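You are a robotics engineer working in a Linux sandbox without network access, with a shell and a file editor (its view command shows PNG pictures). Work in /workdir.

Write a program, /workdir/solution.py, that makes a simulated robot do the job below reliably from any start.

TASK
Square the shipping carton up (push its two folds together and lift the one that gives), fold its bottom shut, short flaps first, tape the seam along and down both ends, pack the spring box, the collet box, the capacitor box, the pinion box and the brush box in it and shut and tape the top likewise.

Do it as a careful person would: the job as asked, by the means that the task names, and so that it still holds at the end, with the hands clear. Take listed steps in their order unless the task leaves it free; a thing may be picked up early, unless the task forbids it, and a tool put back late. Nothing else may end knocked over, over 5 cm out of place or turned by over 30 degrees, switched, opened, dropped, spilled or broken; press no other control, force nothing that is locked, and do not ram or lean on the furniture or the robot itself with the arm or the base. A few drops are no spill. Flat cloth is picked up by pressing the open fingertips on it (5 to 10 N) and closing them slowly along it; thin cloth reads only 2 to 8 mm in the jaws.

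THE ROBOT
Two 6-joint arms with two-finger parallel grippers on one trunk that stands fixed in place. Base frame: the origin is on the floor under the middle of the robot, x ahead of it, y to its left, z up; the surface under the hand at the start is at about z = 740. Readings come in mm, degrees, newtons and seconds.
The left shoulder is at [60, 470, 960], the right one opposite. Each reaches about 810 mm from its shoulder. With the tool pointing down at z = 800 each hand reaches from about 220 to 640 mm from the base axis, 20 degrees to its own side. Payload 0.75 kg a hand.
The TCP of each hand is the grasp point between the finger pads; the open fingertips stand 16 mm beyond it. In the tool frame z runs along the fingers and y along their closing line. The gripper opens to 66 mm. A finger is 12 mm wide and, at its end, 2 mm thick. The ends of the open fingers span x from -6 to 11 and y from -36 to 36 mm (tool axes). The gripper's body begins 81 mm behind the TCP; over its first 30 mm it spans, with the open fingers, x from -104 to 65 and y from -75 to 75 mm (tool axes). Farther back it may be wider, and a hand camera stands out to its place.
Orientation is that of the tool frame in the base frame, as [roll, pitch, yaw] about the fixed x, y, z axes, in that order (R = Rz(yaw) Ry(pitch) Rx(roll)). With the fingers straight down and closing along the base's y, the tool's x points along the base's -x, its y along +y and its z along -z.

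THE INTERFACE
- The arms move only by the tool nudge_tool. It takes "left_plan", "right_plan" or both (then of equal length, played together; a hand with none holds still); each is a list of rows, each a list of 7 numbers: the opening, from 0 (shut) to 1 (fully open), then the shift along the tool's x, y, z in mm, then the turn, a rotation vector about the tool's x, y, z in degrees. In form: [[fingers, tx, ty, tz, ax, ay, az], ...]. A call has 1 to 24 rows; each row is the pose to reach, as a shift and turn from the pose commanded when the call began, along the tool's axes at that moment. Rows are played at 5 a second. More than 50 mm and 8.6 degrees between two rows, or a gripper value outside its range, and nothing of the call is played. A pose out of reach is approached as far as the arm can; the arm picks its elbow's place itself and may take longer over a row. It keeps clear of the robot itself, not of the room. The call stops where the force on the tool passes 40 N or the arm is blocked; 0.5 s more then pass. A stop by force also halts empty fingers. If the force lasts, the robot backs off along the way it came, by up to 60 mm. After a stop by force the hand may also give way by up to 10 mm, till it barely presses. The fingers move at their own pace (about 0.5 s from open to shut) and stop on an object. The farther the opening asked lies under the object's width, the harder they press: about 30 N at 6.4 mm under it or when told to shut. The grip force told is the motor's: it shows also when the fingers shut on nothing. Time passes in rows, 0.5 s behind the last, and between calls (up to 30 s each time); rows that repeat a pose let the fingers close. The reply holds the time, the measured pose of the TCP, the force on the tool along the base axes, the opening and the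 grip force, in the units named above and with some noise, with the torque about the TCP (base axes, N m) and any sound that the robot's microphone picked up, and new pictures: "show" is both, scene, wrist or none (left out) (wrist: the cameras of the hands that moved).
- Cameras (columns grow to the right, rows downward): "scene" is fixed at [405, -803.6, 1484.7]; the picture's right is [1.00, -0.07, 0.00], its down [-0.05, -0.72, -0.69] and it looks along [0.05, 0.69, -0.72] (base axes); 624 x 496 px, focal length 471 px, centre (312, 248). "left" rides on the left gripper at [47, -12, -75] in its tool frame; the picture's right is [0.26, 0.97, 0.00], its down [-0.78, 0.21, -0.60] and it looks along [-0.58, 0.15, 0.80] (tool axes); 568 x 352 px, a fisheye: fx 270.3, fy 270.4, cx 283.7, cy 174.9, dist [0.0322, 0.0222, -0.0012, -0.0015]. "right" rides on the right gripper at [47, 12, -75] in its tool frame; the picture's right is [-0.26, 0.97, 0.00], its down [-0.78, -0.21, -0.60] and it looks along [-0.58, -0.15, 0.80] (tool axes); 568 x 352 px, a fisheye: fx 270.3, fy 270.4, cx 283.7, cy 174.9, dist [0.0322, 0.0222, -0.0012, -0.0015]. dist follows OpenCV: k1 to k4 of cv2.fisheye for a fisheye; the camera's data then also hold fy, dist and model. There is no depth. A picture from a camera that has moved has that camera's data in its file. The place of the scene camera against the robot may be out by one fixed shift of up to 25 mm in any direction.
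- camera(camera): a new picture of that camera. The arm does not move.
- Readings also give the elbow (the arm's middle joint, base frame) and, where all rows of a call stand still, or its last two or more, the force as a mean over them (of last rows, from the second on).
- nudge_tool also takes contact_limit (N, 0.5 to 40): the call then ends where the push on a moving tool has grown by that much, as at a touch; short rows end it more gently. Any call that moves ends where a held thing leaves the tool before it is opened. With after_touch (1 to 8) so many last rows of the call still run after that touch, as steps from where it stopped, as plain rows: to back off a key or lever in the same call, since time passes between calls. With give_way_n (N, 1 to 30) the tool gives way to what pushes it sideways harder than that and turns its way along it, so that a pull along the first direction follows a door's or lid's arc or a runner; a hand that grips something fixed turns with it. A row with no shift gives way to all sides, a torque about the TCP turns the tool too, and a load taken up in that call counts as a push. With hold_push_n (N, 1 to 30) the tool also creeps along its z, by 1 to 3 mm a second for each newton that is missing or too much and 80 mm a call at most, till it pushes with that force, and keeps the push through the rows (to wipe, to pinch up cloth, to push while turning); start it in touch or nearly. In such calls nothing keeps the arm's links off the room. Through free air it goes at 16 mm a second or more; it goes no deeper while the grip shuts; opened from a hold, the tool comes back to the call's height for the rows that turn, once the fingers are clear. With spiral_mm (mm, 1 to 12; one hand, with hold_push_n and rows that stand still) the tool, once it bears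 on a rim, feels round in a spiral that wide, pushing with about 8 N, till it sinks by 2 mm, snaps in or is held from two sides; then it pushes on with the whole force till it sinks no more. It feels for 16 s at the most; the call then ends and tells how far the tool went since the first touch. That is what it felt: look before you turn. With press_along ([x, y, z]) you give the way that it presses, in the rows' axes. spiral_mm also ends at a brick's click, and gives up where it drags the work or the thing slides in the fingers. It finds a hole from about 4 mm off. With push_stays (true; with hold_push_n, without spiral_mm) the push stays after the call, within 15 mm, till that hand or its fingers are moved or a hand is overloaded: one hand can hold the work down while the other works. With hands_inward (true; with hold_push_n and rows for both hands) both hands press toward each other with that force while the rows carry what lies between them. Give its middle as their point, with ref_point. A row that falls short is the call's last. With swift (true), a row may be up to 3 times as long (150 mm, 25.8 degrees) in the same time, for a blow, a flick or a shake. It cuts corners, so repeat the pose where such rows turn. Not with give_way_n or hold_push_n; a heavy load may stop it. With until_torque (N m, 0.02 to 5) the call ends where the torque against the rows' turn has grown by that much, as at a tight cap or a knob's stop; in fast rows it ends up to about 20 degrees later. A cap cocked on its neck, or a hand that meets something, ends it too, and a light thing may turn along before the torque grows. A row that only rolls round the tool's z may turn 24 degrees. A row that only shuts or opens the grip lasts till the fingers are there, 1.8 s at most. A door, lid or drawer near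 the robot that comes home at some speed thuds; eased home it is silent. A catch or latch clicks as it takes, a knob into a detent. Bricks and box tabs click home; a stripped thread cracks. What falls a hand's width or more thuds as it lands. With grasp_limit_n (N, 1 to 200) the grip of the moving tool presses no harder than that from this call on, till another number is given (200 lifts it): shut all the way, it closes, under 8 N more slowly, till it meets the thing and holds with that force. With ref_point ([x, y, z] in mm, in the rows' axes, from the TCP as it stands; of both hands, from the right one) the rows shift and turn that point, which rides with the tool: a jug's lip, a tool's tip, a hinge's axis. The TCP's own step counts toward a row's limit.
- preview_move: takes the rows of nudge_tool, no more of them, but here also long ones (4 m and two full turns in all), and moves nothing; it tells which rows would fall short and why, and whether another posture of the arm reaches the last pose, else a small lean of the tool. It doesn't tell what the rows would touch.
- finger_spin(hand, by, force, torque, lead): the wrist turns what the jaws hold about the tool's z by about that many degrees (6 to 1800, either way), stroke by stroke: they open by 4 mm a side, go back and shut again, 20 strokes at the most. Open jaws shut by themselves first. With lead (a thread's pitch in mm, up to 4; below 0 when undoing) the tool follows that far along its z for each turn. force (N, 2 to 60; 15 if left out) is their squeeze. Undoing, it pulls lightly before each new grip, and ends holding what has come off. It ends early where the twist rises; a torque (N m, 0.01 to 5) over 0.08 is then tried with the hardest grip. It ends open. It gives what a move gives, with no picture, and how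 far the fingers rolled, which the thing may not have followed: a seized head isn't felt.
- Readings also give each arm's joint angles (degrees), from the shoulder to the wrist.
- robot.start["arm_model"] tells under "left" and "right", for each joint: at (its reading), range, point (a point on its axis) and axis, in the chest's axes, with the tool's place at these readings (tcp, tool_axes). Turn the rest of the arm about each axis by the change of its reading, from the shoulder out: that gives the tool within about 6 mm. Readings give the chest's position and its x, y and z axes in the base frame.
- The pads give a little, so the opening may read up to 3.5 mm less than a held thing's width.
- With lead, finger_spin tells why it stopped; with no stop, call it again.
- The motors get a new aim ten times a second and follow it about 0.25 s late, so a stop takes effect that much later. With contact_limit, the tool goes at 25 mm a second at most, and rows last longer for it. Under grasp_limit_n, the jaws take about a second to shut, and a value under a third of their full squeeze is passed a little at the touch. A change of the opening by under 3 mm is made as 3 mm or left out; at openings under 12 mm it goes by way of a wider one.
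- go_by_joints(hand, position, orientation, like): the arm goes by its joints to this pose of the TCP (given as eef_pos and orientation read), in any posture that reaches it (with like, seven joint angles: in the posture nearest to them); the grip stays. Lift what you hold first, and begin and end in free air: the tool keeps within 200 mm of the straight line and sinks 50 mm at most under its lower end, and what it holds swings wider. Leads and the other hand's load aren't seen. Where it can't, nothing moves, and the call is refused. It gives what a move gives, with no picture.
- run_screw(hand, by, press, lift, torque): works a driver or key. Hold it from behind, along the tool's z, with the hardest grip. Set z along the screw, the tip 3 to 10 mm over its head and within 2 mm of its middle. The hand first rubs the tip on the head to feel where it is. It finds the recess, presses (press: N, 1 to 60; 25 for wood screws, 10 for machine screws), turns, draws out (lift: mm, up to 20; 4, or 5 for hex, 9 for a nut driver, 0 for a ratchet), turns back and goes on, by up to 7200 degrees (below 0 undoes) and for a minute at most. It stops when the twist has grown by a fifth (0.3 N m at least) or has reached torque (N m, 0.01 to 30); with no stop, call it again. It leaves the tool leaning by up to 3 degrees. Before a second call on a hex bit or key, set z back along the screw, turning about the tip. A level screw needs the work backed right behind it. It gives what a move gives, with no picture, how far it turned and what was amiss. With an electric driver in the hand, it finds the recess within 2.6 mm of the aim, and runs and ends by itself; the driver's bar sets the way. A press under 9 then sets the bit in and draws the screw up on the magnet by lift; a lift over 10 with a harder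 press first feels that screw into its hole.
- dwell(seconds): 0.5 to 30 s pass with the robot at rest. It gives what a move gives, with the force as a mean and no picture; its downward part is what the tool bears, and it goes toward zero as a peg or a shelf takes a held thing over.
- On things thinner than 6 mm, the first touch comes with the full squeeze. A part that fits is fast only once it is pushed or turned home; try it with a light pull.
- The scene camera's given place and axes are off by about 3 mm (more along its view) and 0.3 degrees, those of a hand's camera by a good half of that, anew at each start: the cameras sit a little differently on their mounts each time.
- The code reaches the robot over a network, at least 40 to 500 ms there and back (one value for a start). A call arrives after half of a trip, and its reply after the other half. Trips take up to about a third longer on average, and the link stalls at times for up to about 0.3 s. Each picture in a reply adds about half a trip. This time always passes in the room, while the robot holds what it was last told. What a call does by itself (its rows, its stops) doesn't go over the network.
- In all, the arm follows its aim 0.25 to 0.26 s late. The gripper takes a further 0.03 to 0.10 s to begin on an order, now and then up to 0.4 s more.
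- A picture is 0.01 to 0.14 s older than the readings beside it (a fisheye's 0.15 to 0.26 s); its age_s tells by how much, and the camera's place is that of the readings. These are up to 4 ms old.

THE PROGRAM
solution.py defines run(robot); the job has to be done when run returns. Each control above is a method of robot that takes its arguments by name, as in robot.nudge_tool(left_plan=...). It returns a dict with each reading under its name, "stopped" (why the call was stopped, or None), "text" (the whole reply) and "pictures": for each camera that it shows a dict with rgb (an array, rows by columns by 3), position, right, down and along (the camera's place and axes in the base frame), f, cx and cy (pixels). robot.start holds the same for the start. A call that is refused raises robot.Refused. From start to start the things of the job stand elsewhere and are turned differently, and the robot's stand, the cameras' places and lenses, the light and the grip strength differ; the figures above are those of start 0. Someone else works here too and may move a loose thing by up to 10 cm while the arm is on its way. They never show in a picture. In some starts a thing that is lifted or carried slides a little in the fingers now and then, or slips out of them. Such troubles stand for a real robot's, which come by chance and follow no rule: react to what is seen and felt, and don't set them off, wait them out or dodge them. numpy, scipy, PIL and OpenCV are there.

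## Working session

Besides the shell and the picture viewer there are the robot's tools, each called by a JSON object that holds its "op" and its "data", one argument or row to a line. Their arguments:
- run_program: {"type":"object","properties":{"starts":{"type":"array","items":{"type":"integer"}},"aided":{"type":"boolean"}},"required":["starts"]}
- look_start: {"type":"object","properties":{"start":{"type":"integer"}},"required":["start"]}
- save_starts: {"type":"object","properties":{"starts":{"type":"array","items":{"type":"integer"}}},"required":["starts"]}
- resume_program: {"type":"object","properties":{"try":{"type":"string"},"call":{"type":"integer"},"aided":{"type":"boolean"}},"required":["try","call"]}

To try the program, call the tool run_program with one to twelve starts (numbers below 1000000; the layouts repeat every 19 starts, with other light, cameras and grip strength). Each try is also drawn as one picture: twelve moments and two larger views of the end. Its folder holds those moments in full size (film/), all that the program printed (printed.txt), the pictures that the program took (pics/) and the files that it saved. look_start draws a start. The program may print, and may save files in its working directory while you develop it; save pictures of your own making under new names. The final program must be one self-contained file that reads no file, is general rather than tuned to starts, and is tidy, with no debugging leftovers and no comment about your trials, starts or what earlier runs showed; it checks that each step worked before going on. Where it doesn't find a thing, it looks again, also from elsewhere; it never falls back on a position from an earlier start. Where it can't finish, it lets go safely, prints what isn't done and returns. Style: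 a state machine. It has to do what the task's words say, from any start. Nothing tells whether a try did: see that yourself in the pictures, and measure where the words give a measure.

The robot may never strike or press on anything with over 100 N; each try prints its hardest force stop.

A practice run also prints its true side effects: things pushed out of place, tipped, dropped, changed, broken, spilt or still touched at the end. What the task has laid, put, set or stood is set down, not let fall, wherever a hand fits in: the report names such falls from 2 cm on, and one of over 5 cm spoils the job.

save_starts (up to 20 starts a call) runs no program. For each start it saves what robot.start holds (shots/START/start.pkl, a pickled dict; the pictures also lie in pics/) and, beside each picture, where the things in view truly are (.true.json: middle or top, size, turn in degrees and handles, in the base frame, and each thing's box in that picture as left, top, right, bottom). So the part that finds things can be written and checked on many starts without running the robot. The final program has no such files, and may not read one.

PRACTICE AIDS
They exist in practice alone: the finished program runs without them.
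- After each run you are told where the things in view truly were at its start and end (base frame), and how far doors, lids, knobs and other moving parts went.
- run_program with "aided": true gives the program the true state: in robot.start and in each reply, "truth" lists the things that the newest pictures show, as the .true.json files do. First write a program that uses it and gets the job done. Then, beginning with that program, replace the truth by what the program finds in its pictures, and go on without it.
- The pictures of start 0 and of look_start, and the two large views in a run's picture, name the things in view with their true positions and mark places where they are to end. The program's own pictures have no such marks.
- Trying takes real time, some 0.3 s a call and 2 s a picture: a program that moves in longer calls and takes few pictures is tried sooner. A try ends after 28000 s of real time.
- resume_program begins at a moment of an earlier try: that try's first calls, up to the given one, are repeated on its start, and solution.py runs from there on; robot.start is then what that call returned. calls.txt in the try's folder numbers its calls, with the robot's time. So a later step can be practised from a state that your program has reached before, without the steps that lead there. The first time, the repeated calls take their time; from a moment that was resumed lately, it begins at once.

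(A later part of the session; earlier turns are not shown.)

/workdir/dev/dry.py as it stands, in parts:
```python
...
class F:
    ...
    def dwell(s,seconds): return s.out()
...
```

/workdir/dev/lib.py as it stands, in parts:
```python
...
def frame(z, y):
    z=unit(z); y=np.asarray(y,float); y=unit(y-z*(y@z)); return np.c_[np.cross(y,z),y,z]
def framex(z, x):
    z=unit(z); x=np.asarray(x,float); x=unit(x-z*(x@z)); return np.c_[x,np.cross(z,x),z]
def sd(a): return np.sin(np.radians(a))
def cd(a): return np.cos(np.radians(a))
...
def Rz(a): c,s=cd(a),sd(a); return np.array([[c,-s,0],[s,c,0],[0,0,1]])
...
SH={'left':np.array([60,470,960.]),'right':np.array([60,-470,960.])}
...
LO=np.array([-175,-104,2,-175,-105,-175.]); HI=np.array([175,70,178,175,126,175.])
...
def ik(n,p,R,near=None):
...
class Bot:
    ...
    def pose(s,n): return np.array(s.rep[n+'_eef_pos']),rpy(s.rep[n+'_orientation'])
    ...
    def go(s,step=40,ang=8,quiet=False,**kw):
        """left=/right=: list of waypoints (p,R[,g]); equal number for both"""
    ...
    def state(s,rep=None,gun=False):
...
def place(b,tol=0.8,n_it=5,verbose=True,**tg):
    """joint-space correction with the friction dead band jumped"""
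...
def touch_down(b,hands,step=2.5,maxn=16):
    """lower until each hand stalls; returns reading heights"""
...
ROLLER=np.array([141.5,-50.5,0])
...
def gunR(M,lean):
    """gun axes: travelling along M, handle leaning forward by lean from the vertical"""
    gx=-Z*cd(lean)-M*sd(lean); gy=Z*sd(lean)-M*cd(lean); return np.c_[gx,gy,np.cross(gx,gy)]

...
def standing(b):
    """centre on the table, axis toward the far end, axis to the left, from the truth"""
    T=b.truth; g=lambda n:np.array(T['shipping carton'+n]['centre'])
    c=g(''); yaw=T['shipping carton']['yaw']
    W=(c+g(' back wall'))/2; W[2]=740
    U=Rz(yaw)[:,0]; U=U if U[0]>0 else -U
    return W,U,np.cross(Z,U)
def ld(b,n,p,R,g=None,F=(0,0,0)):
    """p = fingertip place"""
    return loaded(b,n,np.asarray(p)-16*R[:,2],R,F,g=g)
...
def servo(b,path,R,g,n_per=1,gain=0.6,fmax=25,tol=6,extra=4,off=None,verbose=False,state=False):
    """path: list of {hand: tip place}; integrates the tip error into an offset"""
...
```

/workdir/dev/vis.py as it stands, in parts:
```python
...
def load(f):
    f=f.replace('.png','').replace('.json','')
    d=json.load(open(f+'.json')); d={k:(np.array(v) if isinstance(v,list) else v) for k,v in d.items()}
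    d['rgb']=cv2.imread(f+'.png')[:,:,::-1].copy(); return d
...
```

```bash
cd /workdir; cat solution.py; cat dev/dry.py; cat dev/heard.py; cat dev/vis.py
```

```text
import sys; sys.path.insert(0,'/workdir/dev')
from lib import *
def run(robot):
    b=Bot(robot,('043_start18',324))
    R=framex([0.35,-0.85,-0.35],[0,0,-1])
    b.go(left=[([450,150,1000],None),([630,10,950],R)]); b.look('left')
    R=framex([0.35,-0.8,-0.5],[1,0,0])
    b.go(left=[([620,10,950],R)]); b.look('left')
"""runs solution.py against a perfect follower, to catch reach and syntax errors"""
import sys,re,os,runpy,pickle,copy
sys.path.insert(0,'/workdir/dev')
from lib import *
src=open('/workdir/solution.py').read()
m=re.search(r"Bot\(robot,\('(\w+)',(\d+)\)",src)
if m:
    lg=[e for e in pickle.load(open(f'/workdir/runs/{m[1]}/log.pkl','rb')) if e['n']<=int(m[2])]
    rep=[e['rep'] for e in lg if 'left_eef_pos' in e['rep']][-1]; cmd={n:list(v) for n,v in lg[-1]['cmd'].items()}
    T={}
    for e in lg:
        for t in e['rep'].get('truth',[]): T[t['name']]=t
    rep=dict(rep,truth=list(T.values()))
else:
    rep=pickle.load(open(f'/workdir/shots/{sys.argv[1]}/start.pkl','rb')); rep['truth']=[]
    cmd={n:[np.array(rep[n+'_eef_pos']),rpy(rep[n+'_orientation']),1] for n in SH}
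class F:
    Refused=RuntimeError
    start=rep
    def out(s,like={}):
        global rep
        rep=dict(rep,stopped=None,text='')
        for n in SH:
            q=ik(n,*cmd[n][:2],like.get(n,q6(rep[n+'_joint angles'])))
            assert inlim(q),(n,cmd[n][0],q)
            p,R=fk(n,q-SAG); rep[n+'_eef_pos']=list(p); rep[n+'_orientation']=to_rpy(R); rep[n+'_joint angles']=q7(q-SAG)
        return rep
    def nudge_tool(s,**k):
        for n in SH:
            if n+'_plan' in k:
                r=k[n+'_plan'][-1]; p,R,_=cmd[n]; cmd[n]=[p+R@r[1:4],R@rv(r[4:]),r[0]]
        return s.out()
    def go_by_joints(s,hand,position,orientation,like=None):
        cmd[hand][:2]=np.array(position),rpy(orientation); return s.out({hand:q6(like)} if like else {})
    def camera(s,camera): return s.out()
    def dwell(s,seconds): return s.out()
os.chdir('/tmp')
import io,contextlib
buf=io.StringIO()
try:
    with contextlib.redirect_stdout(buf): runpy.run_path('/workdir/solution.py')['run'](F())
    print('dry ok')
except Exception as e:
    import traceback; tb=traceback.extract_tb(e.__traceback__)
    print('DRY FAIL',repr(e),[(t.lineno,t.line[:90]) for t in tb if 'solution' in t.filename])
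if '-v' in sys.argv: print(buf.getvalue())
import pickle,sys,glob
f=sorted(glob.glob('/workdir/runs/*'))[-1] if len(sys.argv)<3 else '/workdir/runs/'+sys.argv[2]
for e in pickle.load(open(f+'/log.pkl','rb')):
    t=[l for l in e['rep']['text'].split('\n') if 'heard' in l]
    if t and e['n']>=int(sys.argv[1]): print(e['n'],t[0],end='; ')
print()
import numpy as np, json, cv2
from lib import *
def load(f):
    f=f.replace('.png','').replace('.json','')
    d=json.load(open(f+'.json')); d={k:(np.array(v) if isinstance(v,list) else v) for k,v in d.items()}
    d['rgb']=cv2.imread(f+'.png')[:,:,::-1].copy(); return d
def camR(c):
    M=np.c_[c['right'],c['down'],c['along']]; u,_,v=np.linalg.svd(M); return u@v
def proj(c,P,R=None,t=None):
    R=camR(c) if R is None else R; t=c['position'] if t is None else t
    v=(np.atleast_2d(P)-t)@R
    if 'dist' in c:
        r=np.hypot(v[:,0],v[:,1])+1e-9; th=np.arctan2(r,v[:,2]); k=c['dist']; t2=np.minimum(th,1.6)**2
        d=th*(1+t2*(k[0]+t2*(k[1]+t2*(k[2]+t2*k[3]))))
        return np.c_[c['cx']+c['f']*d*v[:,0]/r,c['cy']+c['fy']*d*v[:,1]/r]
    return np.c_[c['cx']+c['f']*v[:,0]/v[:,2],c['cy']+c['f']*v[:,1]/v[:,2]]
def rays(c,uv,R=None):
    R=camR(c) if R is None else R; uv=np.atleast_2d(uv).astype(float)
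    x=(uv[:,0]-c['cx'])/c['f']; y=(uv[:,1]-c['cy'])/c.get('fy',c['f'])
    if 'dist' in c:
        d=np.hypot(x,y)+1e-9; th=d.copy(); k=c['dist']
        for i in range(12):
            t2=th*th; th=d/(1+t2*(k[0]+t2*(k[1]+t2*(k[2]+t2*k[3]))))
        v=np.c_[np.sin(th)*x/d,np.sin(th)*y/d,np.cos(th)]
    else:
        v=np.c_[x,y,np.ones(len(x))]; v/=np.linalg.norm(v,axis=1)[:,None]
    return v@R.T
def onplane(c,uv,z,R=None,t=None):
    t=c['position'] if t is None else t
    r=rays(c,uv,R); return t+r*((z-t[2])/r[:,2])[:,None]
def draw(im,c,segs,col=(0,255,0),s=1,R=None,t=None):
    for a,b in segs:
        uv=proj(c,np.linspace(a,b,12),R,t)
        if np.abs(uv).max()<5000: cv2.polylines(im,[np.round((uv+0.5)*s*16-8).astype(np.int32)],False,col,1,cv2.LINE_AA,4)
def boxsegs(c,size,yaw):
    R=Rz(yaw); h=np.array(size)/2; P=lambda a,b,d:np.array(c)+R@(h*[a,b,d]); S=[]
    for a,b,a2,b2 in((1,1,1,-1),(1,-1,-1,-1),(-1,-1,-1,1),(-1,1,1,1)):
        S+=[(P(a,b,1),P(a2,b2,1)),(P(a,b,-1),P(a2,b2,-1)),(P(a,b,1),P(a,b,-1))]
    return S
def truthsegs(th):
    S=[]
    for t in th:
        if t['name'].endswith(' box'): S+=boxsegs(t['centre'],t['size'],t['yaw'])
        if t['name']=='shipping carton':
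            S+=boxsegs(np.array(t['centre'])+Rz(t['yaw'])@[75,0,9],[370,246,0],t['yaw'])
    return S
```

View /workdir/start0/pics/000_scene.png

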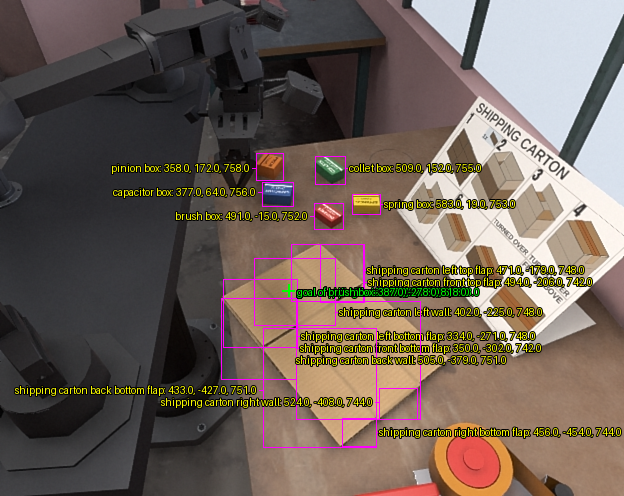

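```bash
cd /workdir; ls runs/041_start18 runs/041_start18/film runs/041_start18/pics | head -80; cat runs/041_start18/printed.txt | tail -40; python3 -c "
import json
for t in json.load(open('shots/18/pics/000_scene.true.json'))['things']: print(t)
"
```

```text
runs/041_start18:
calls.txt
film
film.png
log.pkl
pics
printed.txt
solution.py

runs/041_start18/film:
00_371s.png
01_371s.png
02_382s.png
03_385s.png
04_387s.png
05_388s.png
06_392s.png
07_394s.png
08_396s.png
09_398s.png
10_402s.png
11_403s.png

runs/041_start18/pics:
334_scene.json
334_scene.png
337_scene.json
337_scene.png
339_scene.json
339_scene.png
341_scene.json
341_scene.png
343_scene.json
343_scene.png
345_scene.json
345_scene.png
347_scene.json
347_scene.png
349_scene.json
349_scene.png
351_scene.json
351_scene.png
353_scene.json
353_scene.png
355_scene.json
355_scene.png
357_scene.json
357_scene.png
359_scene.json
359_scene.png
#278 t=378.3 r at [ 505.   -89.  1165.8] d=[  1.1   0.4 -22.4] r=[-1.7  2.4 -0.1] F=[-15.2 -13.3 -15.9] op=21.9 stops so far: 1, the hardest at 40 N
# 279 roller [152.4  -6.1  44.8] F [-0.7 -0.6  3.5] {'centre': [553.0, -102.0, 1109.0], 'yaw': -5.0, 'tilt': 88, 'foot_top_z': [943.0, 1275.0], 'handles': [[496.0, -98.0, 1185.0]]} [419.0, -170.0, 864.0]
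# 281 roller [148.7  -8.7 -17. ] F [-3.7 -2.6 12.4] {'centre': [551.0, -103.0, 1047.0], 'yaw': -7.0, 'tilt': 87, 'foot_top_z': [880.0, 1213.0], 'handles': [[495.0, -97.0, 1124.0]]} [419.0, -170.0, 864.0]
# 283 roller [142.7 -10.5 -60.6] F [-3.6 -2.3 12.8] {'centre': [545.0, -105.0, 1003.0], 'yaw': -7.0, 'tilt': 87, 'foot_top_z': [837.0, 1170.0], 'handles': [[490.0, -99.0, 1080.0]]} [419.0, -170.0, 864.0]
# 285 roller [140.2 -15.9 -54.7] F [-8.1 -3.5 11.7] {'centre': [539.0, -110.0, 1009.0], 'yaw': -7.0, 'tilt': 87, 'foot_top_z': [842.0, 1175.0], 'handles': [[481.0, -104.0, 1084.0]]} [419.0, -171.0, 864.0]
# 287 roller [136.4 -18.6 -50.6] F [-10.1  -3.8  10.4] {'centre': [534.0, -113.0, 1012.0], 'yaw': -7.0, 'tilt': 88, 'foot_top_z': [846.0, 1178.0], 'handles': [[474.0, -107.0, 1086.0]]} [417.0, -173.0, 865.0]
# 289 roller [132.1 -20.7 -49.5] F [-10.6  -3.4  10.3] {'centre': [530.0, -115.0, 1014.0], 'yaw': -7.0, 'tilt': 88, 'foot_top_z': [848.0, 1179.0], 'handles': [[469.0, -108.0, 1087.0]]} [415.0, -173.0, 866.0]
# 291 roller [125.9 -25.3 -43.2] F [-10.4  -3.4  11.3] {'centre': [526.0, -117.0, 1021.0], 'yaw': -9.0, 'tilt': 87, 'foot_top_z': [856.0, 1187.0], 'handles': [[466.0, -110.0, 1094.0]]} [414.0, -175.0, 865.0]
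# 293 roller [119.5 -18.8 -20.9] F [-6.3 -2.1  8.7] {'centre': [520.0, -111.0, 1043.0], 'yaw': -8.0, 'tilt': 87, 'foot_top_z': [878.0, 1209.0], 'handles': [[460.0, -105.0, 1117.0]]} [416.0, -174.0, 864.0]
# 295 roller [118.3 -20.8 -12.5] F [-9.  -3.8 11.8] {'centre': [519.0, -112.0, 1052.0], 'yaw': -9.0, 'tilt': 87, 'foot_top_z': [886.0, 1217.0], 'handles': [[458.0, -105.0, 1125.0]]} [415.0, -174.0, 865.0]
# 297 roller [108.3 -16.5   0.7] F [-7.8 -2.2  8.3] {'centre': [504.0, -107.0, 1067.0], 'yaw': -6.0, 'tilt': 88, 'foot_top_z': [903.0, 1231.0], 'handles': [[440.0, -101.0, 1137.0]]} [416.0, -174.0, 864.0]
# 299 roller [73.6 -5.6  7.4] F [-2.6 -0.9  4.6] {'centre': [473.0, -101.0, 1072.0], 'yaw': -5.0, 'tilt': 88, 'foot_top_z': [908.0, 1236.0], 'handles': [[409.0, -97.0, 1143.0]]} [416.0, -174.0, 864.0]
# 301 roller [43.5 -6.   7.9] F [-2.4 -0.7  4.6] {'centre': [442.0, -101.0, 1072.0], 'yaw': -5.0, 'tilt': 88, 'foot_top_z': [908.0, 1236.0], 'handles': [[378.0, -96.0, 1143.0]]} [416.0, -174.0, 864.0]
{'name': 'shipping carton', 'centre': [463.0, -45.0, 742.0], 'size': [220.0, 96.0, 4.0], 'yaw': -90.0, 'tilt': 0, 'foot_top_z': [740.0, 743.0]}
{'name': 'spring box', 'centre': [440.0, 269.0, 753.0], 'size': [60.0, 40.0, 26.0], 'yaw': -82.0, 'tilt': 0, 'foot_top_z': [740.0, 766.0], 'box': [272, 181, 298, 209]}
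{'name': 'shipping carton inside', 'top': [421.0, -45.0, 818.0], 'size': [208.0, 138.0], 'yaw': -90.0}
{'name': 'collet box', 'centre': [370.0, 283.0, 755.0], 'size': [70.0, 42.0, 30.0], 'yaw': -106.0, 'tilt': 0, 'foot_top_z': [740.0, 770.0], 'box': [240, 179, 265, 209]}
{'name': 'capacitor box', 'centre': [462.0, 148.0, 756.0], 'size': [66.0, 46.0, 32.0], 'yaw': -169.0, 'tilt': 0, 'foot_top_z': [740.0, 772.0], 'box': [285, 211, 324, 244]}
{'name': 'pinion box', 'centre': [515.0, 281.0, 758.0], 'size': [50.0, 50.0, 36.0], 'yaw': -7.0, 'tilt': 0, 'foot_top_z': [740.0, 776.0], 'box': [306, 172, 331, 200]}
{'name': 'brush box', 'centre': [593.0, 277.0, 752.0], 'size': [56.0, 36.0, 24.0], 'yaw': 98.0, 'tilt': 0, 'foot_top_z': [740.0, 764.0], 'box': [341, 173, 366, 198]}
{'name': 'shipping carton front bottom flap', 'centre': [377.0, -44.0, 742.0], 'handles': [[347.0, -9.0, 742.0]], 'moves': 'turns', 'axis': [0.01, 1.0, 0.0], 'pivot': [415.0, -45.0, 742.0], 'now': 0.0, 'shut_open': [90.0, 0.0], 'box': [247, 269, 299, 327]}
{'name': 'shipping carton back bottom flap', 'centre': [376.0, -194.0, 751.0], 'handles': [[346.0, -230.0, 751.0]], 'moves': 'turns', 'axis': [-0.01, -1.0, 0.0], 'pivot': [414.0, -195.0, 751.0], 'now': 0.0, 'shut_open': [90.0, 0.0], 'box': [254, 321, 325, 452]}
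{'name': 'shipping carton left bottom flap', 'centre': [381.0, -9.0, 748.0], 'handles': [[351.0, -33.0, 749.0]], 'moves': 'turns', 'axis': [-0.01, -1.0, 0.03], 'pivot': [419.0, -10.0, 748.0], 'now': 0.0, 'shut_open': [90.0, 0.0], 'box': [249, 262, 302, 326]}
{'name': 'shipping carton right bottom flap', 'centre': [380.0, -229.0, 744.0], 'handles': [[350.0, -205.0, 744.0]], 'moves': 'turns', 'axis': [0.01, 1.0, -0.03], 'pivot': [418.0, -230.0, 744.0], 'now': -0.0, 'shut_open': [90.0, 0.0], 'box': [272, 443, 324, 454]}
{'name': 'shipping carton left wall', 'centre': [463.0, -10.0, 748.0], 'moves': 'turns', 'axis': [-1.0, 0.01, 0.0], 'pivot': [463.0, -85.0, 749.0], 'now': 2.0, 'shut_open': [90.0, 0.0], 'box': [289, 255, 355, 319]}
{'name': 'shipping carton back wall', 'centre': [462.0, -195.0, 751.0], 'moves': 'turns', 'axis': [-1.0, 0.01, 0.0], 'pivot': [462.0, -305.0, 749.0], 'now': 178.0, 'shut_open': [90.0, 0.0], 'box': [299, 312, 396, 446]}
{'name': 'shipping carton right wall', 'centre': [462.0, -230.0, 744.0], 'moves': 'turns', 'axis': [-1.0, 0.01, 0.0], 'pivot': [463.0, -155.0, 743.0], 'now': 2.0, 'shut_open': [90.0, 0.0], 'box': [327, 434, 393, 447]}
{'name': 'shipping carton front top flap', 'centre': [550.0, -45.0, 742.0], 'handles': [[579.0, -46.0, 742.0]], 'moves': 'turns', 'axis': [-0.01, -1.0, 0.0], 'pivot': [511.0, -45.0, 742.0], 'now': 0.0, 'shut_open': [90.0, 0.0], 'box': [358, 253, 399, 313]}
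{'name': 'shipping carton left top flap', 'centre': [546.0, -10.0, 748.0], 'handles': [[576.0, -10.0, 748.0]], 'moves': 'turns', 'axis': [0.01, 1.0, -0.03], 'pivot': [508.0, -10.0, 748.0], 'now': 0.0, 'shut_open': [90.0, 0.0], 'box': [336, 252, 398, 312]}
```

```bash
cd /workdir; cat runs/039_start18/solution.py; cat runs/041_start18/solution.py; cat > dev/an3.py <<'E'
from lib import *
def toolpose(G,rol,phi,flip,gx=-73):
    z=np.array([cd(phi),0,-sd(phi)]); x=np.array([-1.,0,0])*(-1 if flip else 1)
    rel=framex(z,x); return rol+G@(np.array([gx,-17,-4])-ROLLER),G@rel
def path(W,yaw,H,l0=10,l1=50):
    U=np.array([cd(yaw),sd(yaw),0]); P=[]
    for u,h,l in[(145,-50,l0),(124,-50,l0),(124,0,l0),(112,12,l0+5),(50,12,l0+15),(0,12,l0+20),(-60,12,l1-8),(-112,12,l1),(-124,0,l1),(-124,-55,l1),(-150,-55,l1)]:
        P.append((gunR(-U,l),np.array([*W,H])+u*U+h*Z))
    return P
def score(W,yaw,phi,flip,gx):
    best=None
    for br in(0,1):
        worst=1e9;QQ=[]
        for H in(914,846):
            q=None;Q=[]
            for G,r in path(W,yaw,H):
                p,R=toolpose(G,r,phi,flip,gx)
                if q is None:
                    q=ik('right',p,R)
                    if q is None: return None
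                    if br: q=ik('right',p,R,q+[0,0,0,180*(1 if q[3]<0 else -1),-2*q[4],180*(1 if q[5]<0 else -1)])
                q2=ik('right',p,R,q)
                if q2 is None: return None
                d=np.linalg.norm(p-200*R[:,2]-SH['right']); w=p-200*R[:,2]-SH['right']
                m=min((q2-LO).min(),(HI-q2).min(),(605-d)/2,abs(q2[4])*1.5,np.hypot(*w[:2])/4)
                if np.abs(q2-q).max()>90: m=-1
                worst=min(worst,m); q=q2;Q.append(q)
            QQ+=Q
        if best is None or worst>best[0]: best=(worst,br,np.array(QQ))
    return best
if __name__=='__main__':
  for flip in(0,1):
    for phi,gx in((30,-73),(43,-64),(55,-45),(85,-45)):
        print('flip',flip,'phi',phi)
        for yaw in(15,0,-15,-30,-45,-60):
            print('  ',yaw,*[ (lambda s:'  --' if s is None or s[0]<0 else f'{s[0]:3.0f}'+'ab'[s[1]])(score((x,y),yaw,phi,flip,gx))+(' |' if y==-180 else '') for x in(400,440,480) for y in(0,-60,-120,-180)])
E
cd dev; python3 an3.py
```

```text
import sys; sys.path.insert(0,'/workdir/dev')
from lib import *
def run(robot):
    b=Bot(robot,('038_start18',238))
    W,U,L=standing(b); H=174.5
    P=lambda u,l,h: W+u*U+l*L+(H+h)*Z
    az=U*cd(150)+L*sd(150); RL=framex(-Z*cd(45)-az*sd(45),-Z)
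    b.go(quiet=True,right=([430,-380,1020],None))
    b.go(quiet=True,left=ld(b,'left',P(-60,0,90),RL,1))
    off=servo(b,[{'left':P(-60,0,h)} for h in (70,55,45,35,25,15,8,4)],{'left':RL},1,tol=4); b.state()
    b.go(left=(b.cmd['left'][0]-6*Z,None)); b.state(); print(push(b,'left'))
    G=np.array([617,-394,769.]); gx=Rz(-11)[:,0]; gy=np.cross(Z,gx)
    R=framex(gx*sd(39)-Z*cd(39),-gx); g=G-73*gx-17*gy-4*Z
    b.joint('right',g-110*R[:,2],R,like=ik('right',g-110*R[:,2],R))
    place(b,right=(g-55*R[:,2],R),n_it=3); b.look('right')
    place(b,right=(g,R),n_it=3); b.look('right')
    b.go(right=[(None,None,0),(None,None,0)]); b.look('right'); tru(b,'tape')
    b.go(step=10,right=(g+100*Z,R)); b.look('right'); tru(b,'tape')
    b.go(step=20,right=(g+300*Z-100*gx,R)); b.look('right'); b.look(); tru(b,'tape')
    G,RG=gunpose(b.truth['red tape gun']); p,R=b.pose('right')
    print(RG.T@R*100,RG.T@(p-G)-ROLLER)
import sys; sys.path.insert(0,'/workdir/dev')
from lib import *
def run(robot):
    b=Bot(robot,('039_start18',276))
    W,U,L=standing(b); H=174.5
    P=lambda u,l,h: W+u*U+l*L+(H+h)*Z
    relp=np.array([-215,35,-5.]); relR=framex([0.865,0,-0.5],[-1,0,0])
    def T(u,h,lam=30,F=(0,0,0)):
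        A=gunR(-U,lam); p=P(u,0,h)+A@relp; return p,A@relR
    def show():
        b.look(); t=b.truth['red tape gun']; p,R=b.pose('right'); r=p-R@relR.T@relp-P(0,0,0)
        print('#',b.ncall,'roller',np.array([r@U,r@L,r[2]]),'F',push(b,'right'),{k:v for k,v in t.items() if k not in('box','size','name')},b.truth['shipping carton']['centre'])
    b.go(quiet=True,right=([470,-330,1150],None))
    p,R=T(160,70); b.go(ang=6,step=20,right=[(p-150*L,R),(p,R)]); show()
    for u,h in ((155,20),(150,-25),(135,-25),(125,-25),(118,-25),(118,-10),(118,10),(112,22),(95,22),(70,22),(40,22)):
        b.go(quiet=True,step=6,right=T(u,h)); show()
flip 0 phi 30
   15   --   --   --   -- |   --   --   --   -- |   --   --   --   -- |
   0   --   --   --   -- |   --   --   --   -- |   --   --   --   -- |
   -15   --   --   --   -- |   --   --   --   -- |   --   --   --   -- |
   -30   --   --   --   -- |   --   --   --   -- |   --   --   --   -- |
   -45   --   --   --   -- |   --   --   --   -- |   --   --   --   -- |
   -60   --   --   --   -- |   --   --   --   -- |   --   --   --   -- |
flip 0 phi 43
   15   --   --   --   -- |   --   --   --   -- |   --   --   --   -- |
   0   --   --   --   -- |   --   --   --   -- |   --   --   --   -- |
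   -15   --   --   --   -- |   --   --   --   -- |   --   --   --   -- |
   -30   --   --   --   -- |   --   --   --   -- |   --   --   --   -- |
   -45   --   --   --   -- |   --   --   --   -- |   --   --   --   -- |
   -60   --   --   --   -- |   --   --   --   -- |   --   --   --   -- |
flip 0 phi 55
   15   --   --   4a   1a |   --   --   --   0a |   --   --   --   -- |
   0   --   --   --  13a |   --   --   --  10a |   --   --   --   -- |
   -15   --   --   --  18a |   --   --   --   -- |   --   --   --   -- |
   -30   --   --   --   -- |   --   --   --   -- |   --   --   --   -- |
   -45   --   --   --   -- |   --   --   --   -- |   --   --   --   -- |
   -60   --   --   6a   -- |   --   --   4b   -- |   --   --   0b   -- |
flip 0 phi 85
   15   --   3a  14a   9a |   --   --   --   5a |   --   --   --   -- |
   0   3a   6a  11a   8a |   2a  15a  21a  12a |   --   --   6a  12a |
   -15   --   --   --   -- |   --   --   --   -- |   --   --   --   5a |
   -30   --   --   --   -- |   --   --   --   -- |   --   --   --   -- |
   -45   --   --   --   -- |   --   --   --   -- |   --   --   --   -- |
   -60   --  12b   4b   -- |   --   9b   --   -- |   --   6b   --   -- |
flip 1 phi 30
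   15   --   --   --   -- |   --   --   --   -- |   --   --   --   -- |
   0   --   --   0a  11a |   --   --   --   -- |   --   --   --   -- |
   -15   --   1a  14a  25a |   --   --   --  10a |   --   --   --   -- |
   -30   --  14a  27a  38a |   --   1a  14a  24a |   --   --   --   9a |
   -45   --   --   --  25a |   --   --   --  25a |   --   --   --  22a |
   -60   --   --   --   -- |   --   --   --   -- |   --   --   --   -- |
flip 1 phi 43
   15   --   --   --   6a |   --   --   --   -- |   --   --   --   -- |
   0   --   2a  15a  21a |   --   --   --   9a |   --   --   --   -- |
   -15   5a  20a  33a  35a |   --   6a  18a  26a |   --   --   2a  10a |
   -30  12a  34a  44a  42a |   8a  23a  35a  42a |   --   8a  20a  28a |
   -45   --   --  23a  37a |   --   --  23a  38a |   --   --  21a  37a |
   -60   --   --   --   8a |   --   --   --   7a |   --   --   --   4a |
flip 1 phi 55
   15   --   --   7b   1b |   --   --   --   0b |   --   --   --   -- |
   0   3a  11a  11b  13b |   --   1b   --   -- |   --   --   --   3b |
   -15  16a   9a   8a  18b |  10a  11a  15a   -- |   --   7a  16a  12a |
   -30  26a  20a  13a  13a |  27a  19a  14a  11a |  16a  21a  15a   7a |
   -45   --   8a  13a   -- |   --  13a  18a  22a |   --  19a  23a  18a |
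   -60   --   --   6a   -- |   --   --   4a   3a |   --   --   2a   7a |
flip 1 phi 85
   15   --   3b  14b   9b |   --   --   --   5b |   --   --   --   -- |
   0  19b  25b  18b   8b |   2b  15b  21b  12b |   --   --   6b  12b |
   -15  31b  36b  32b  20b |  25b  29b  33b  22b |  16b  22b  26b  25b |
   -30  30b  35b  38b  33b |  29b  34b  41b  37b |  27b  34b  37b  38b |
   -45  18b  28b  35b  36b |  18b  28b  34b  38b |  17b  27b  32b  36b |
   -60   --  12b  24b  32b |   --  11b  23b  32b |   --  10b  22b  31b |
```

```bash
cd /workdir; for r in 030 033 035 036 037 038; do echo "== $r"; tail -n +4 runs/${r}_start18/solution.py; done; tail -12 runs/038_start18/printed.txt | cut -c1-250
```

```text
== 030
    b=Bot(robot,('029_start18',95))
    C=np.array([467,-13,740.]); X=Rz(-90)[:,0]; Y=np.cross(Z,X)
    P=lambda x,y,z: C+x*X+y*Y+z*Z
    b.joint('left',[300,330,1050],framex(-Z,[-1,0,0]),like=[20,10,80,0,90,20])
    R0=frame(Y,-Z)
    b.go(quiet=True,right=(np.array([330,-330,1020]),None,0.6))
    b.joint('right',P(20,-175,200),R0,like=[85,40,97,-94,87,52])
    b.go(quiet=True,right=loaded(b,'right',P(20,-170,154),R0,[0,0,0]))
    place(b,tol=2,right=(P(20,-160,154),R0))
    b.look('right')
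    b.go(step=20,right=(b.cmd['right'][0]+114*Y,None))
    place(b,tol=2,right=(P(20,-46,154),R0))
    b.state()
    b.go(right=[(None,None,0.3),(None,None,0.15),(None,None,0),(None,None,0),(None,None,0)])
    b.state()
    b.go(step=15,right=(b.cmd['right'][0]+80*Z-30*Y,None)); b.state()
    R1=rv(-X*90)@R0
    b.go(step=15,ang=5,right=([430,-120,1010],R1)); b.state()
    b.go(step=15,ang=5,right=([398,-158,980],Rz(-115)@R1)); b.state()
    b.go(step=10,right=([398,-158,935],None)); b.state()
    touch_down(b,['right'],step=4); b.state()
    b.go(right=[(None,None,0.3),(None,None,0.4),(None,None,0.4)]); b.state()
    b.go(step=15,right=(b.cmd['right'][0]+130*Z,None)); b.state()
== 033
    b=Bot(robot,('030_start18',124))
    p,R=b.cmd['right'][:2]; R2=Rz(115)@R
    b.go(quiet=True,step=15,ang=5,right=[(p+45*Z,None),([440,-140,p[2]+45],Rz(60)@R),([480,-110,p[2]+45],R2),([480,-110,p[2]+22],None)])
    touch_down(b,['right'],step=4)
    b.go(quiet=True,right=[(None,None,0.3),(None,None,0.4),(None,None,0.4)])
    b.go(quiet=True,step=15,right=(b.cmd['right'][0]+110*Z-[30,30,0],framex(-Z+[.2,.2,0],R2[:,0]))); b.state()
    W,U,L=standing(b); 
    if U[1]<0: U=-U
    A=np.cross(U,Z); print(W,U,A)
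    H=168.5; S={'left':1,'right':-1}
    R={n:framex(-Z-s*U*0.47+A*0.36,-A) for n,s in S.items()}
    T=lambda n,d,h: W+S[n]*U*(110-d)+15*A+(H+h)*Z
    both=lambda d,h:{n:ld(b,n,T(n,d,h),R[n],0) for n in S}
    b.go(quiet=True,right=(b.cmd['right'][0]-100*U,None))
    b.go(quiet=True,**both(-40,130))
    b.go(quiet=True,**both(-25,62)); b.state()
    for d,h in ((0,62),(12,60),(25,55),(38,42),(48,22),(50,0),(45,-20),(40,-30),(35,-38),(28,-42)):
        b.go(quiet=True,step=5,**both(d,h)); print(d,h,*[tip(b,n)-T(n,d,h) for n in S],end=' '); b.state()
    b.go(quiet=True,step=8,**both(35,10)); b.state()
    b.go(quiet=True,**both(0,130)); b.state()
== 035
    b=Bot(robot,('033_start18',152))
    W,U,L=standing(b); 
    if U[1]<0: U=-U
    A=np.cross(U,Z); print(W,U,A)
    H=168.5; S={'left':1,'right':-1}
    R={n:framex(-Z-s*U*0.35+A*0.36,-A) for n,s in S.items()}
    T=lambda n,d,h: W+S[n]*U*(110-d)+15*A+(H+h)*Z
    def both(d,h,f=0):
        th=np.arctan2(d,h)
        return {n:ld(b,n,T(n,d,h),R[n],0,f*(-S[n]*U*np.cos(th)-Z*np.sin(th))) for n in S}
    for d,h,f in ((40,-30,10),(35,-33,12),(30,-35,13),(25,-37,14),(20,-38,16),(15,-38,18)):
        b.go(quiet=True,step=5,**both(d,h,f)); print(d,h,*[tip(b,n)-T(n,d,h) for n in S],*[push(b,n) for n in S],end=' '); b.state()
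    b.go(quiet=True,step=8,**both(35,10)); b.state()
    b.go(quiet=True,**both(0,130)); b.state()
== 036
    b=Bot(robot,('035_start18',168))
    b.go(quiet=True,left=([380,250,1080],None))
    p=np.array([310,-37,962.]); R=framex(-Z,Rz(-6)@[0,-1,0])
    b.go(quiet=True,right=[([340,-150,1080],None),(p+80*Z,R,0.6)])
    place(b,tol=3,right=(p+60*Z,R))
    b.go(quiet=True,step=15,right=[(b.cmd['right'][0]-68*Z,None),(None,None,0.3),(None,None,0.1),(None,None,0),(None,None,0)])
    R2=Rz(96)@R; p=b.pose('right')[0]
    b.go(quiet=True,step=15,ang=5,right=[(p+35*Z,None),([370,-120,p[2]+35],Rz(50)@R),([430,-166,p[2]+35],R2),([430,-166,p[2]+22],None)])
    touch_down(b,['right'],step=4)
    b.go(quiet=True,right=[(None,None,0.3),(None,None,0.4),(None,None,0.4)])
    b.go(quiet=True,step=15,right=(b.cmd['right'][0]+80*Z,None)); b.state()
    W,U,L=standing(b); print(W,U)
    H=172.5; S={'left':1,'right':-1}
    R={n:framex(-Z*cd(50)-s*L*sd(50),-Z) for n,s in S.items()}
    T=lambda n,d,h: W+S[n]*L*(77-d)+(H+h)*Z
    def both(d,h,f=0):
        th=np.arctan2(d,h)
        return {n:ld(b,n,T(n,d,h),R[n],1,f*(-S[n]*L*np.cos(th)-Z*np.sin(th))) for n in S}
    b.go(quiet=True,right=(b.cmd['right'][0]-100*L,None))
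    for n in S: b.joint(n,T(n,-90,130),R[n],like=ik(n,T(n,-90,130),R[n]))
    b.go(quiet=True,**both(-25,62)); b.state()
    for d,h,f in ((0,64,1),(12,62,3),(25,58,5),(32,52,6),(38,48,7),(48,30,8),(52,10,8),(52,0,10),(52,-10,12),(52,-20,14)):
        b.go(quiet=True,step=5,**both(d,h,f)); print(d,h,*[tip(b,n)-T(n,d,h) for n in S],*[push(b,n) for n in S],end=' '); b.state()
        if np.linalg.norm(tip(b,'left')-T('left',d,h))>40: return
    b.go(quiet=True,step=8,**both(45,30)); b.state()
    b.go(quiet=True,**both(0,100)); b.state()
== 037
    b=Bot(robot,('035_start18',154))
    W,U,L=np.array([397,-48.5,740]),Rz(84)[:,0],None
    A=np.cross(U,Z)
    H=168.5; S={'left':1,'right':-1}
    R={n:framex(-Z-s*U*0.35+A*0.36,-A) for n,s in S.items()}
    T=lambda n,d,h: W+S[n]*U*(110-d)+15*A+(H+h)*Z
    def both(d,h,f=0):
        th=np.arctan2(d,h)
        return {n:ld(b,n,T(n,d,h),R[n],0,f*(-S[n]*U*np.cos(th)-Z*np.sin(th))) for n in S}
    for hold in (0,10,30,60):
        b.go(quiet=True,step=8,**both(40,-30,10))
        for k in range(int(np.ceil(hold/30))): b.dwell(min(hold,30))
        b.state()
        b.go(quiet=True,step=8,**both(45,30)); b.state(); b.dwell(10); b.state()
== 038
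    b=Bot(robot,('036_start18',190))
    W,U,L=standing(b); print(W,U)
    H=172.5; S={'left':1,'right':-1}
    R={n:framex(-Z*cd(50)-s*L*sd(50),-Z) for n,s in S.items()}
    T=lambda n,d,h: W+S[n]*L*(77-d)+(H+h)*Z
    arc=lambda a,r=62,o=6:{n:T(n,r*sd(a)-o*cd(a),r*cd(a)+o*sd(a)) for n in S}
    off=servo(b,[arc(a) for a in (0,10,18,24,30,36,44,52,60,68,76,84,92)],R,1,verbose=True,state=True)
    b.go(quiet=True,**{n:(b.cmd[n][0]-5*Z,None) for n in S}); b.dwell(10); b.state()
    b.go(quiet=True,step=8,**{n:ld(b,n,T(n,45,50),R[n]) for n in S})
    b.go(quiet=True,**{n:ld(b,n,T(n,-20,130),R[n]) for n in S}); b.state()
3 3 [ 6.4  2.5 -2.8] F[  1.2 -14.   -1.9] [ 4.8 -1.7  0.6] F[ 1.9 11.8 -2.8] #203 C[423.0, -168.0, 864.0] yaw-2.0 tilt90 BBF=19 FBF=21 BW=90 RBF=82 LBF=83 RW=90 LW=90 BTF=-0 FTF=3 
4 2 [-0.8  0.8 -1.4] F[  0.8 -15.2  -3.6] [ 3.6 -0.4  0.1] F[ 1.  15.  -4.9] #207 C[422.0, -167.0, 865.0] yaw-2.0 tilt90 BBF=28 FBF=29 BW=90 RBF=84 LBF=84 RW=90 LW=90 BTF=0 FTF=2 
5 3 [-8.4 -6.3  2.3] F[ 1.7 -1.8  0.7] [-6.3  6.3  0.1] F[-0.4  1.6  0.5] #212 C[412.0, -172.0, 864.0] yaw-1.0 tilt90 BBF=32 FBF=39 RBF=86 BW=91 LBF=87 RW=89 LW=89 BTF=1 FTF=1 
6 3 [-0.4 -2.8  3.8] F[ 3.6 -2.5 -2.6] [-0.2  2.9  1.5] F[ 1.1  1.7 -1.4] #217 C[418.0, -172.0, 864.0] yaw-1.0 tilt90 BBF=36 FBF=44 RBF=86 BW=90 LBF=87 RW=90 LW=90 BTF=1 FTF=1 
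7 0 [1.8 1.5 5.5] F[ 4.  -4.4 -6.3] [ 0.1 -0.2  3.4] F[ 3.1  4.7 -4.8] #219 C[418.0, -173.0, 864.0] yaw-1.0 tilt90 BBF=40 FBF=49 RBF=86 BW=90 LBF=87 RW=90 LW=90 BTF=1 FTF=1 
8 0 [ 1.8 -0.3  5.1] F[ 3.7 -4.2 -7.4] [-0.1  1.   1.6] F[ 2.2  3.4 -4.5] #221 C[418.0, -173.0, 864.0] yaw-1.0 tilt90 BBF=53 FBF=58 RBF=88 BW=90 LBF=88 RW=90 LW=90 BTF=1 FTF=1 
9 0 [ 1.7 -1.4  1.9] F[ 2.7 -2.5 -6.7] [-0.1  2.1  1.2] F[ 1.7  2.2 -4.1] #223 C[419.0, -171.0, 864.0] yaw-1.0 tilt90 BBF=68 FBF=66 RBF=88 BW=90 LBF=88 RW=90 LW=90 BTF=2 FTF=0 
10 0 [ 1.8 -0.4  1.2] F[ 3.1 -3.5 -6.3] [0.  1.6 1.3] F[ 2.7  2.9 -3.8] #225 C[419.0, -171.0, 864.0] yaw-1.0 tilt90 BBF=82 FBF=74 RBF=89 BW=90 LBF=89 RW=90 LW=90 BTF=2 FTF=-0 
11 0 [3.7 0.  1.2] F[ 1.8 -2.2 -5.8] [0.2 1.6 0.6] F[ 2.1  2.  -3.1] #227 C[419.0, -171.0, 864.0] yaw-1.0 tilt90 BBF=90 FBF=82 RBF=90 BW=90 LBF=90 RW=90 LW=90 BTF=2 FTF=-0 
12 3 [ 2.2 -2.8 10. ] F[  2.3  -4.1 -16.6] [ 0.2  1.1 -0.1] F[-0.2 -1.3 -3.5] #232 C[419.0, -171.0, 864.0] yaw-1.0 tilt90 BBF=90 FBF=90 RBF=90 BW=90 LBF=90 RW=90 LW=90 BTF=2 FTF=-0 
#235 C[419.0, -171.0, 864.0] yaw-1.0 tilt90 BBF=90 FBF=90 RBF=90 BW=90 LBF=90 RW=90 LW=90 BTF=2 FTF=-0 
#238 C[419.0, -171.0, 864.0] yaw-1.0 tilt90 BBF=53 FBF=53 BW=90 RBF=88 LBF=88 RW=90 LW=90 BTF=2 FTF=-0 
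```

```bash
cd /workdir; for r in 016 024 026 029; do echo "== $r"; tail -n +4 runs/${r}_start18/solution.py; done; python3 - <<'E'
import json,pickle,numpy as np
for s in range(19):
    T={}
    for c in('scene','left','right'):
        try:
            for t in json.load(open(f'shots/{s}/pics/000_{c}.true.json'))['things']: T[t['name']]=t
        except Exception as e: pass
    cam=json.load(open(f'shots/{s}/pics/000_scene.json'))
    g=[(k,t['centre'][:2],t['yaw']) for k,t in T.items() if 'gun' in k]
    c=T['shipping carton']
    print(s,np.round(cam['position']).astype(int),'C',c['centre'][:2],c['yaw'],g,[(k[:3],int(t['centre'][0]),int(t['centre'][1])) for k,t in T.items() if k.endswith(' box')])
E
```

```text
== 016
    b=Bot(robot)
    C=np.array([463,-45,740.]); X=np.array([0,-1.,0]); Y=np.cross(Z,X)
    P=lambda x,y,z: C+x*X+y*Y+z*Z
    t=30
    RL=framex(-Z*cd(t)+X*sd(t),-Y); RR=framex(-Z*cd(t)-X*sd(t),-Y)
    ol,orr=3,14
    def tcp(p,R,op):
        y=R[:,1]*np.sign(R[2,1]); return p-16*R[:,2]-(op/2+2)*y
    b.joint('left',tcp(P(-118,0,90),RL,ol),RL)
    b.joint('right',tcp(P(268,0,90),RR,orr),RR)
    b.go(left=(tcp(P(-118,0,50),RL,ol),RL,ol/66),right=(tcp(P(268,0,50),RR,orr),RR,orr/66),quiet=True)
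    place(b,left=(tcp(P(-117,0,25),RL,ol),RL),right=(tcp(P(267,0,30),RR,orr),RR),n_it=3)
    touch_down(b,['left','right'])
    b.report('left'); b.report('right')
    b.look('left'); b.look('right'); b.state()
    pl,_=b.pose('left'); pr,_=b.pose('right')
    for F,h in ((2,0),(4,0),(6,0),(6,10),(6,22),(9,25),(12,25),(15,25),(18,25),(20,25)):
        b.go(quiet=True,step=8,left=loaded(b,'left',pl,RL,F*0.8*X-6*Z),right=loaded(b,'right',pr+h*Z-10*X,RR,-F*X+(2*Z if h else -1*Z)))
        print('  F',F,h,b.pose('left')[0]-pl,b.pose('right')[0]-pr,push(b,'right'),end=' ')
        b.state()
    b.look('left'); b.look('right')
== 024
    b=Bot(robot,('016_start18',42))
    C=np.array([463,-37,740.]); X=np.array([0,-1.,0]); Y=np.cross(Z,X)
    P=lambda x,y,z: C+x*X+y*Y+z*Z
    t=30
    RL=framex(-Z*cd(t)+X*sd(t),-Y); RR=framex(-Z*cd(t)-X*sd(t),-Y)
    pl,_=b.pose('left'); pr,_=b.pose('right')
    arc=lambda a,r=150: P(110+r*cd(a),0,3.5+r*sd(a))
    off=pr-arc(10.4)
    b.go(quiet=True,step=8,left=loaded(b,'left',pl,RL,4*X-6*Z),right=[loaded(b,'right',arc(a)+off,RR,-F*X+3*Z) for a,F in ((20,11),(30,8),(45,5),(60,3))]); b.state(); b.look('right')
    R2=framex(-Z*cd(40)-X*sd(40),-Y)
    # corner between the fingertips
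    fork=lambda a,r=150: arc(a,r)+3.5*(X+Z)-2*R2[:,2]
    print(b.pose('right')[0]-fork(60))
    b.go(quiet=True,step=8,right=loaded(b,'right',fork(70),R2,-2*X+0*Z,g=36/66)); b.state(); b.look('right')
    b.go(quiet=True,step=8,right=loaded(b,'right',fork(80),R2,-2*X-4*Z)); b.state(); print(b.pose('right')[0]-fork(80))
    b.go(quiet=True,step=20,left=[(pl-30*X+15*Z,RL),(pl-130*X+130*Z,RL)]); b.state()
    for a in (90,105,120,135):
        b.go(quiet=True,step=8,right=loaded(b,'right',fork(a),R2,-2*X-6*Z)); print(a,b.pose('right')[0]-fork(a),end=''); b.state()
    b.look('right')
    for a,r in ((120,152),(105,156),(90,160),(80,170),(70,200)):
        b.go(quiet=True,step=8,right=loaded(b,'right',fork(a,r),R2,3*Z)); b.state()
    b.dwell(10); b.state()
== 026
    b=Bot(robot,('025_start18',48))
    C=np.array([467,-36,740.]); X=np.array([0,-1.,0]); Y=np.cross(Z,X)
    P=lambda x,y,z: C+x*X+y*Y+z*Z
    pl,_=b.pose('left'); pr,_=b.pose('right')
    RR=framex(-Z*cd(30)-X*sd(30),-Y)
    arc=lambda a,r=150: P(110+r*cd(a),0,3.5+r*sd(a))
    off=np.array([-2.8,-13.9,8.5])
    def to(*A,r=140,F=2): b.go(quiet=True,step=12,right=[loaded(b,'right',arc(a,r)+off,RR,-F*X+2*Z) for a in A]); b.state()
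    to(24)
    b.go(quiet=True,left=(pl-20*X+80*Z,None)); b.state()
    RL=framex(-Z*cd(48)+unit(Y+0.3*X)*sd(48),-Y)
    tip=lambda p: p-16*RL[:,2]
    print(ik('left',tip(P(0,-112,4)),RL))
    b.go(quiet=True,left=[(tip(P(-100,-160,120)),RL,0),(tip(P(0,-160,50)),RL),(tip(P(0,-140,30)),RL)])
    place(b,left=(tip(P(0,-108,16)),RL),n_it=3)
    b.go(quiet=True,left=loaded(b,'left',tip(P(0,-108,0)),RL,-12*Z)); b.report('left'); b.state(); b.look('left')
    to(35,50,65,80); to(92); to(80,60,45); to(30,20); b.look('right')
    to(35,50,65,80,95,110); to(100,80,60,45); to(30,20)
    to(35,50,65,80,95,110,125); b.look('right'); to(140); to(120,100,80); to(60); to(45); to(30,20)
== 029
    b=Bot(robot,('027_start18',86))
    C=np.array([466,-19,740.]); X=Rz(-92)[:,0]; Y=np.cross(Z,X)
    P=lambda x,y,z: C+x*X+y*Y+z*Z
    pl,RL=b.pose('left')
    b.go(quiet=True,right=(P(330,0,150),None))
    b.go(quiet=True,step=5,left=(pl-10*Y+4*Z,None)); b.state()
    b.go(quiet=True,step=10,left=(pl-50*Y+30*Z,None)); b.state()
    b.go(quiet=True,step=20,left=(pl-90*Y+130*Z,None)); b.state()
    b.dwell(20); b.state()
0 [ 405 -804 1485] C [422.0, -254.0] -56.0 [] [('spr', 583, 19), ('col', 509, 152), ('cap', 377, 64), ('pin', 358, 172), ('bru', 491, -15)]
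1 [-384  692 1911] C [499.0, -151.0] -73.0 [] [('spr', 354, 261), ('col', 385, 162), ('cap', 387, 47), ('pin', 475, 183), ('bru', 551, 96)]
2 [  334 -1327  1903] C [418.0, -123.0] -68.0 [] [('spr', 561, 25), ('col', 368, 153), ('cap', 404, 54), ('pin', 285, 187), ('bru', 524, 211)]
3 [-455  463 2175] C [446.0, -96.0] -85.0 [] [('spr', 297, 55), ('col', 335, 126), ('cap', 292, -123), ('pin', 427, 125), ('bru', 501, 120)]
4 [ 241 -853 1468] C [471.0, -193.0] -95.0 [] [('spr', 531, 100), ('col', 452, 56), ('cap', 357, 45), ('pin', 302, -48), ('bru', 323, 176)]
5 [ 241 -748 1364] C [411.0, -121.0] -48.0 [] [('spr', 374, 194), ('col', 292, 251), ('cap', 305, 105), ('pin', 607, 109), ('bru', 522, 89)]
6 [ 238 -676 1452] C [468.0, -57.0] -81.0 [] [('spr', 525, 141), ('col', 333, 118), ('cap', 486, 237), ('pin', 308, 254), ('bru', 421, 142)]Traceback (most recent call last):
  File "<stdin>", line 10, in <module>
KeyError: 'shipping carton'
```

```bash
cd /workdir; cat > solution.py <<'E'
import sys; sys.path.insert(0,'/workdir/dev')
from lib import *
def run(robot):
    b=Bot(robot,('035_start18',168))
    b.go(quiet=True,left=([380,250,1080],None))
    p=np.array([310,-37,962.]); R=framex(-Z,Rz(-6)@[0,-1,0])
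    b.go(quiet=True,right=[([340,-150,1080],None),(p+80*Z,R,0.6)])
    place(b,tol=3,right=(p+60*Z,R))
    b.go(quiet=True,step=15,right=[(b.cmd['right'][0]-68*Z,None),(None,None,0.3),(None,None,0.1),(None,None,0),(None,None,0)])
    R2=Rz(76)@R; p=b.pose('right')[0]
    b.go(quiet=True,step=15,ang=5,right=[(p+35*Z,None),([360,-120,p[2]+35],Rz(40)@R),([400,-175,p[2]+35],R2),([400,-175,p[2]+22],None)])
    touch_down(b,['right'],step=4)
    b.go(quiet=True,right=[(None,None,0.3),(None,None,0.4),(None,None,0.4)])
    b.go(quiet=True,step=15,right=(b.cmd['right'][0]+80*Z,None)); b.state()
    W,U,L=standing(b); print(W,U)
    H=172.5; S={'left':1,'right':-1}
    R={n:framex(-Z*cd(50)-s*L*sd(50),-Z) for n,s in S.items()}
    R['left']=framex(-Z*cd(50)-Rz(20)@L*sd(50),-Z); R['left']=frame(R['left'][:,2],U*np.sign(R['left'][:,1]@U))
    T=lambda n,d,h: W+S[n]*L*(77-d)+(H+h)*Z
    b.go(quiet=True,right=(b.cmd['right'][0]-100*L+30*Z,None))
    b.go(quiet=True,**{n:ld(b,n,T(n,-60,130),R[n],1) for n in S})
    b.go(quiet=True,**{n:ld(b,n,T(n,-25,62),R[n],1) for n in S}); b.state()
    arc=lambda a,r=62,o=6:{n:T(n,r*sd(a)-o*cd(a),r*cd(a)+o*sd(a)) for n in S}
    off=servo(b,[arc(a) for a in (0,10,18,24,30,36,44,52,60,68,76,84,92)],R,1); b.state()
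    b.go(quiet=True,**{n:(b.cmd[n][0]-5*Z,None) for n in S}); b.dwell(10); b.state()
    b.go(quiet=True,step=8,**{n:ld(b,n,T(n,45,50),R[n]) for n in S})
    b.go(quiet=True,**{n:ld(b,n,T(n,-20,130),R[n]) for n in S}); b.state()
    print(standing(b),b.q('left'),b.q('right'))
E
python3 dev/dry.py
```

```text
DRY FAIL TypeError("unsupported operand type(s) for *: 'NoneType' and 'float'") [(21, 'b.go(quiet=True,**{n:ld(b,n,T(n,-60,130),R[n],1) for n in S})')]
```

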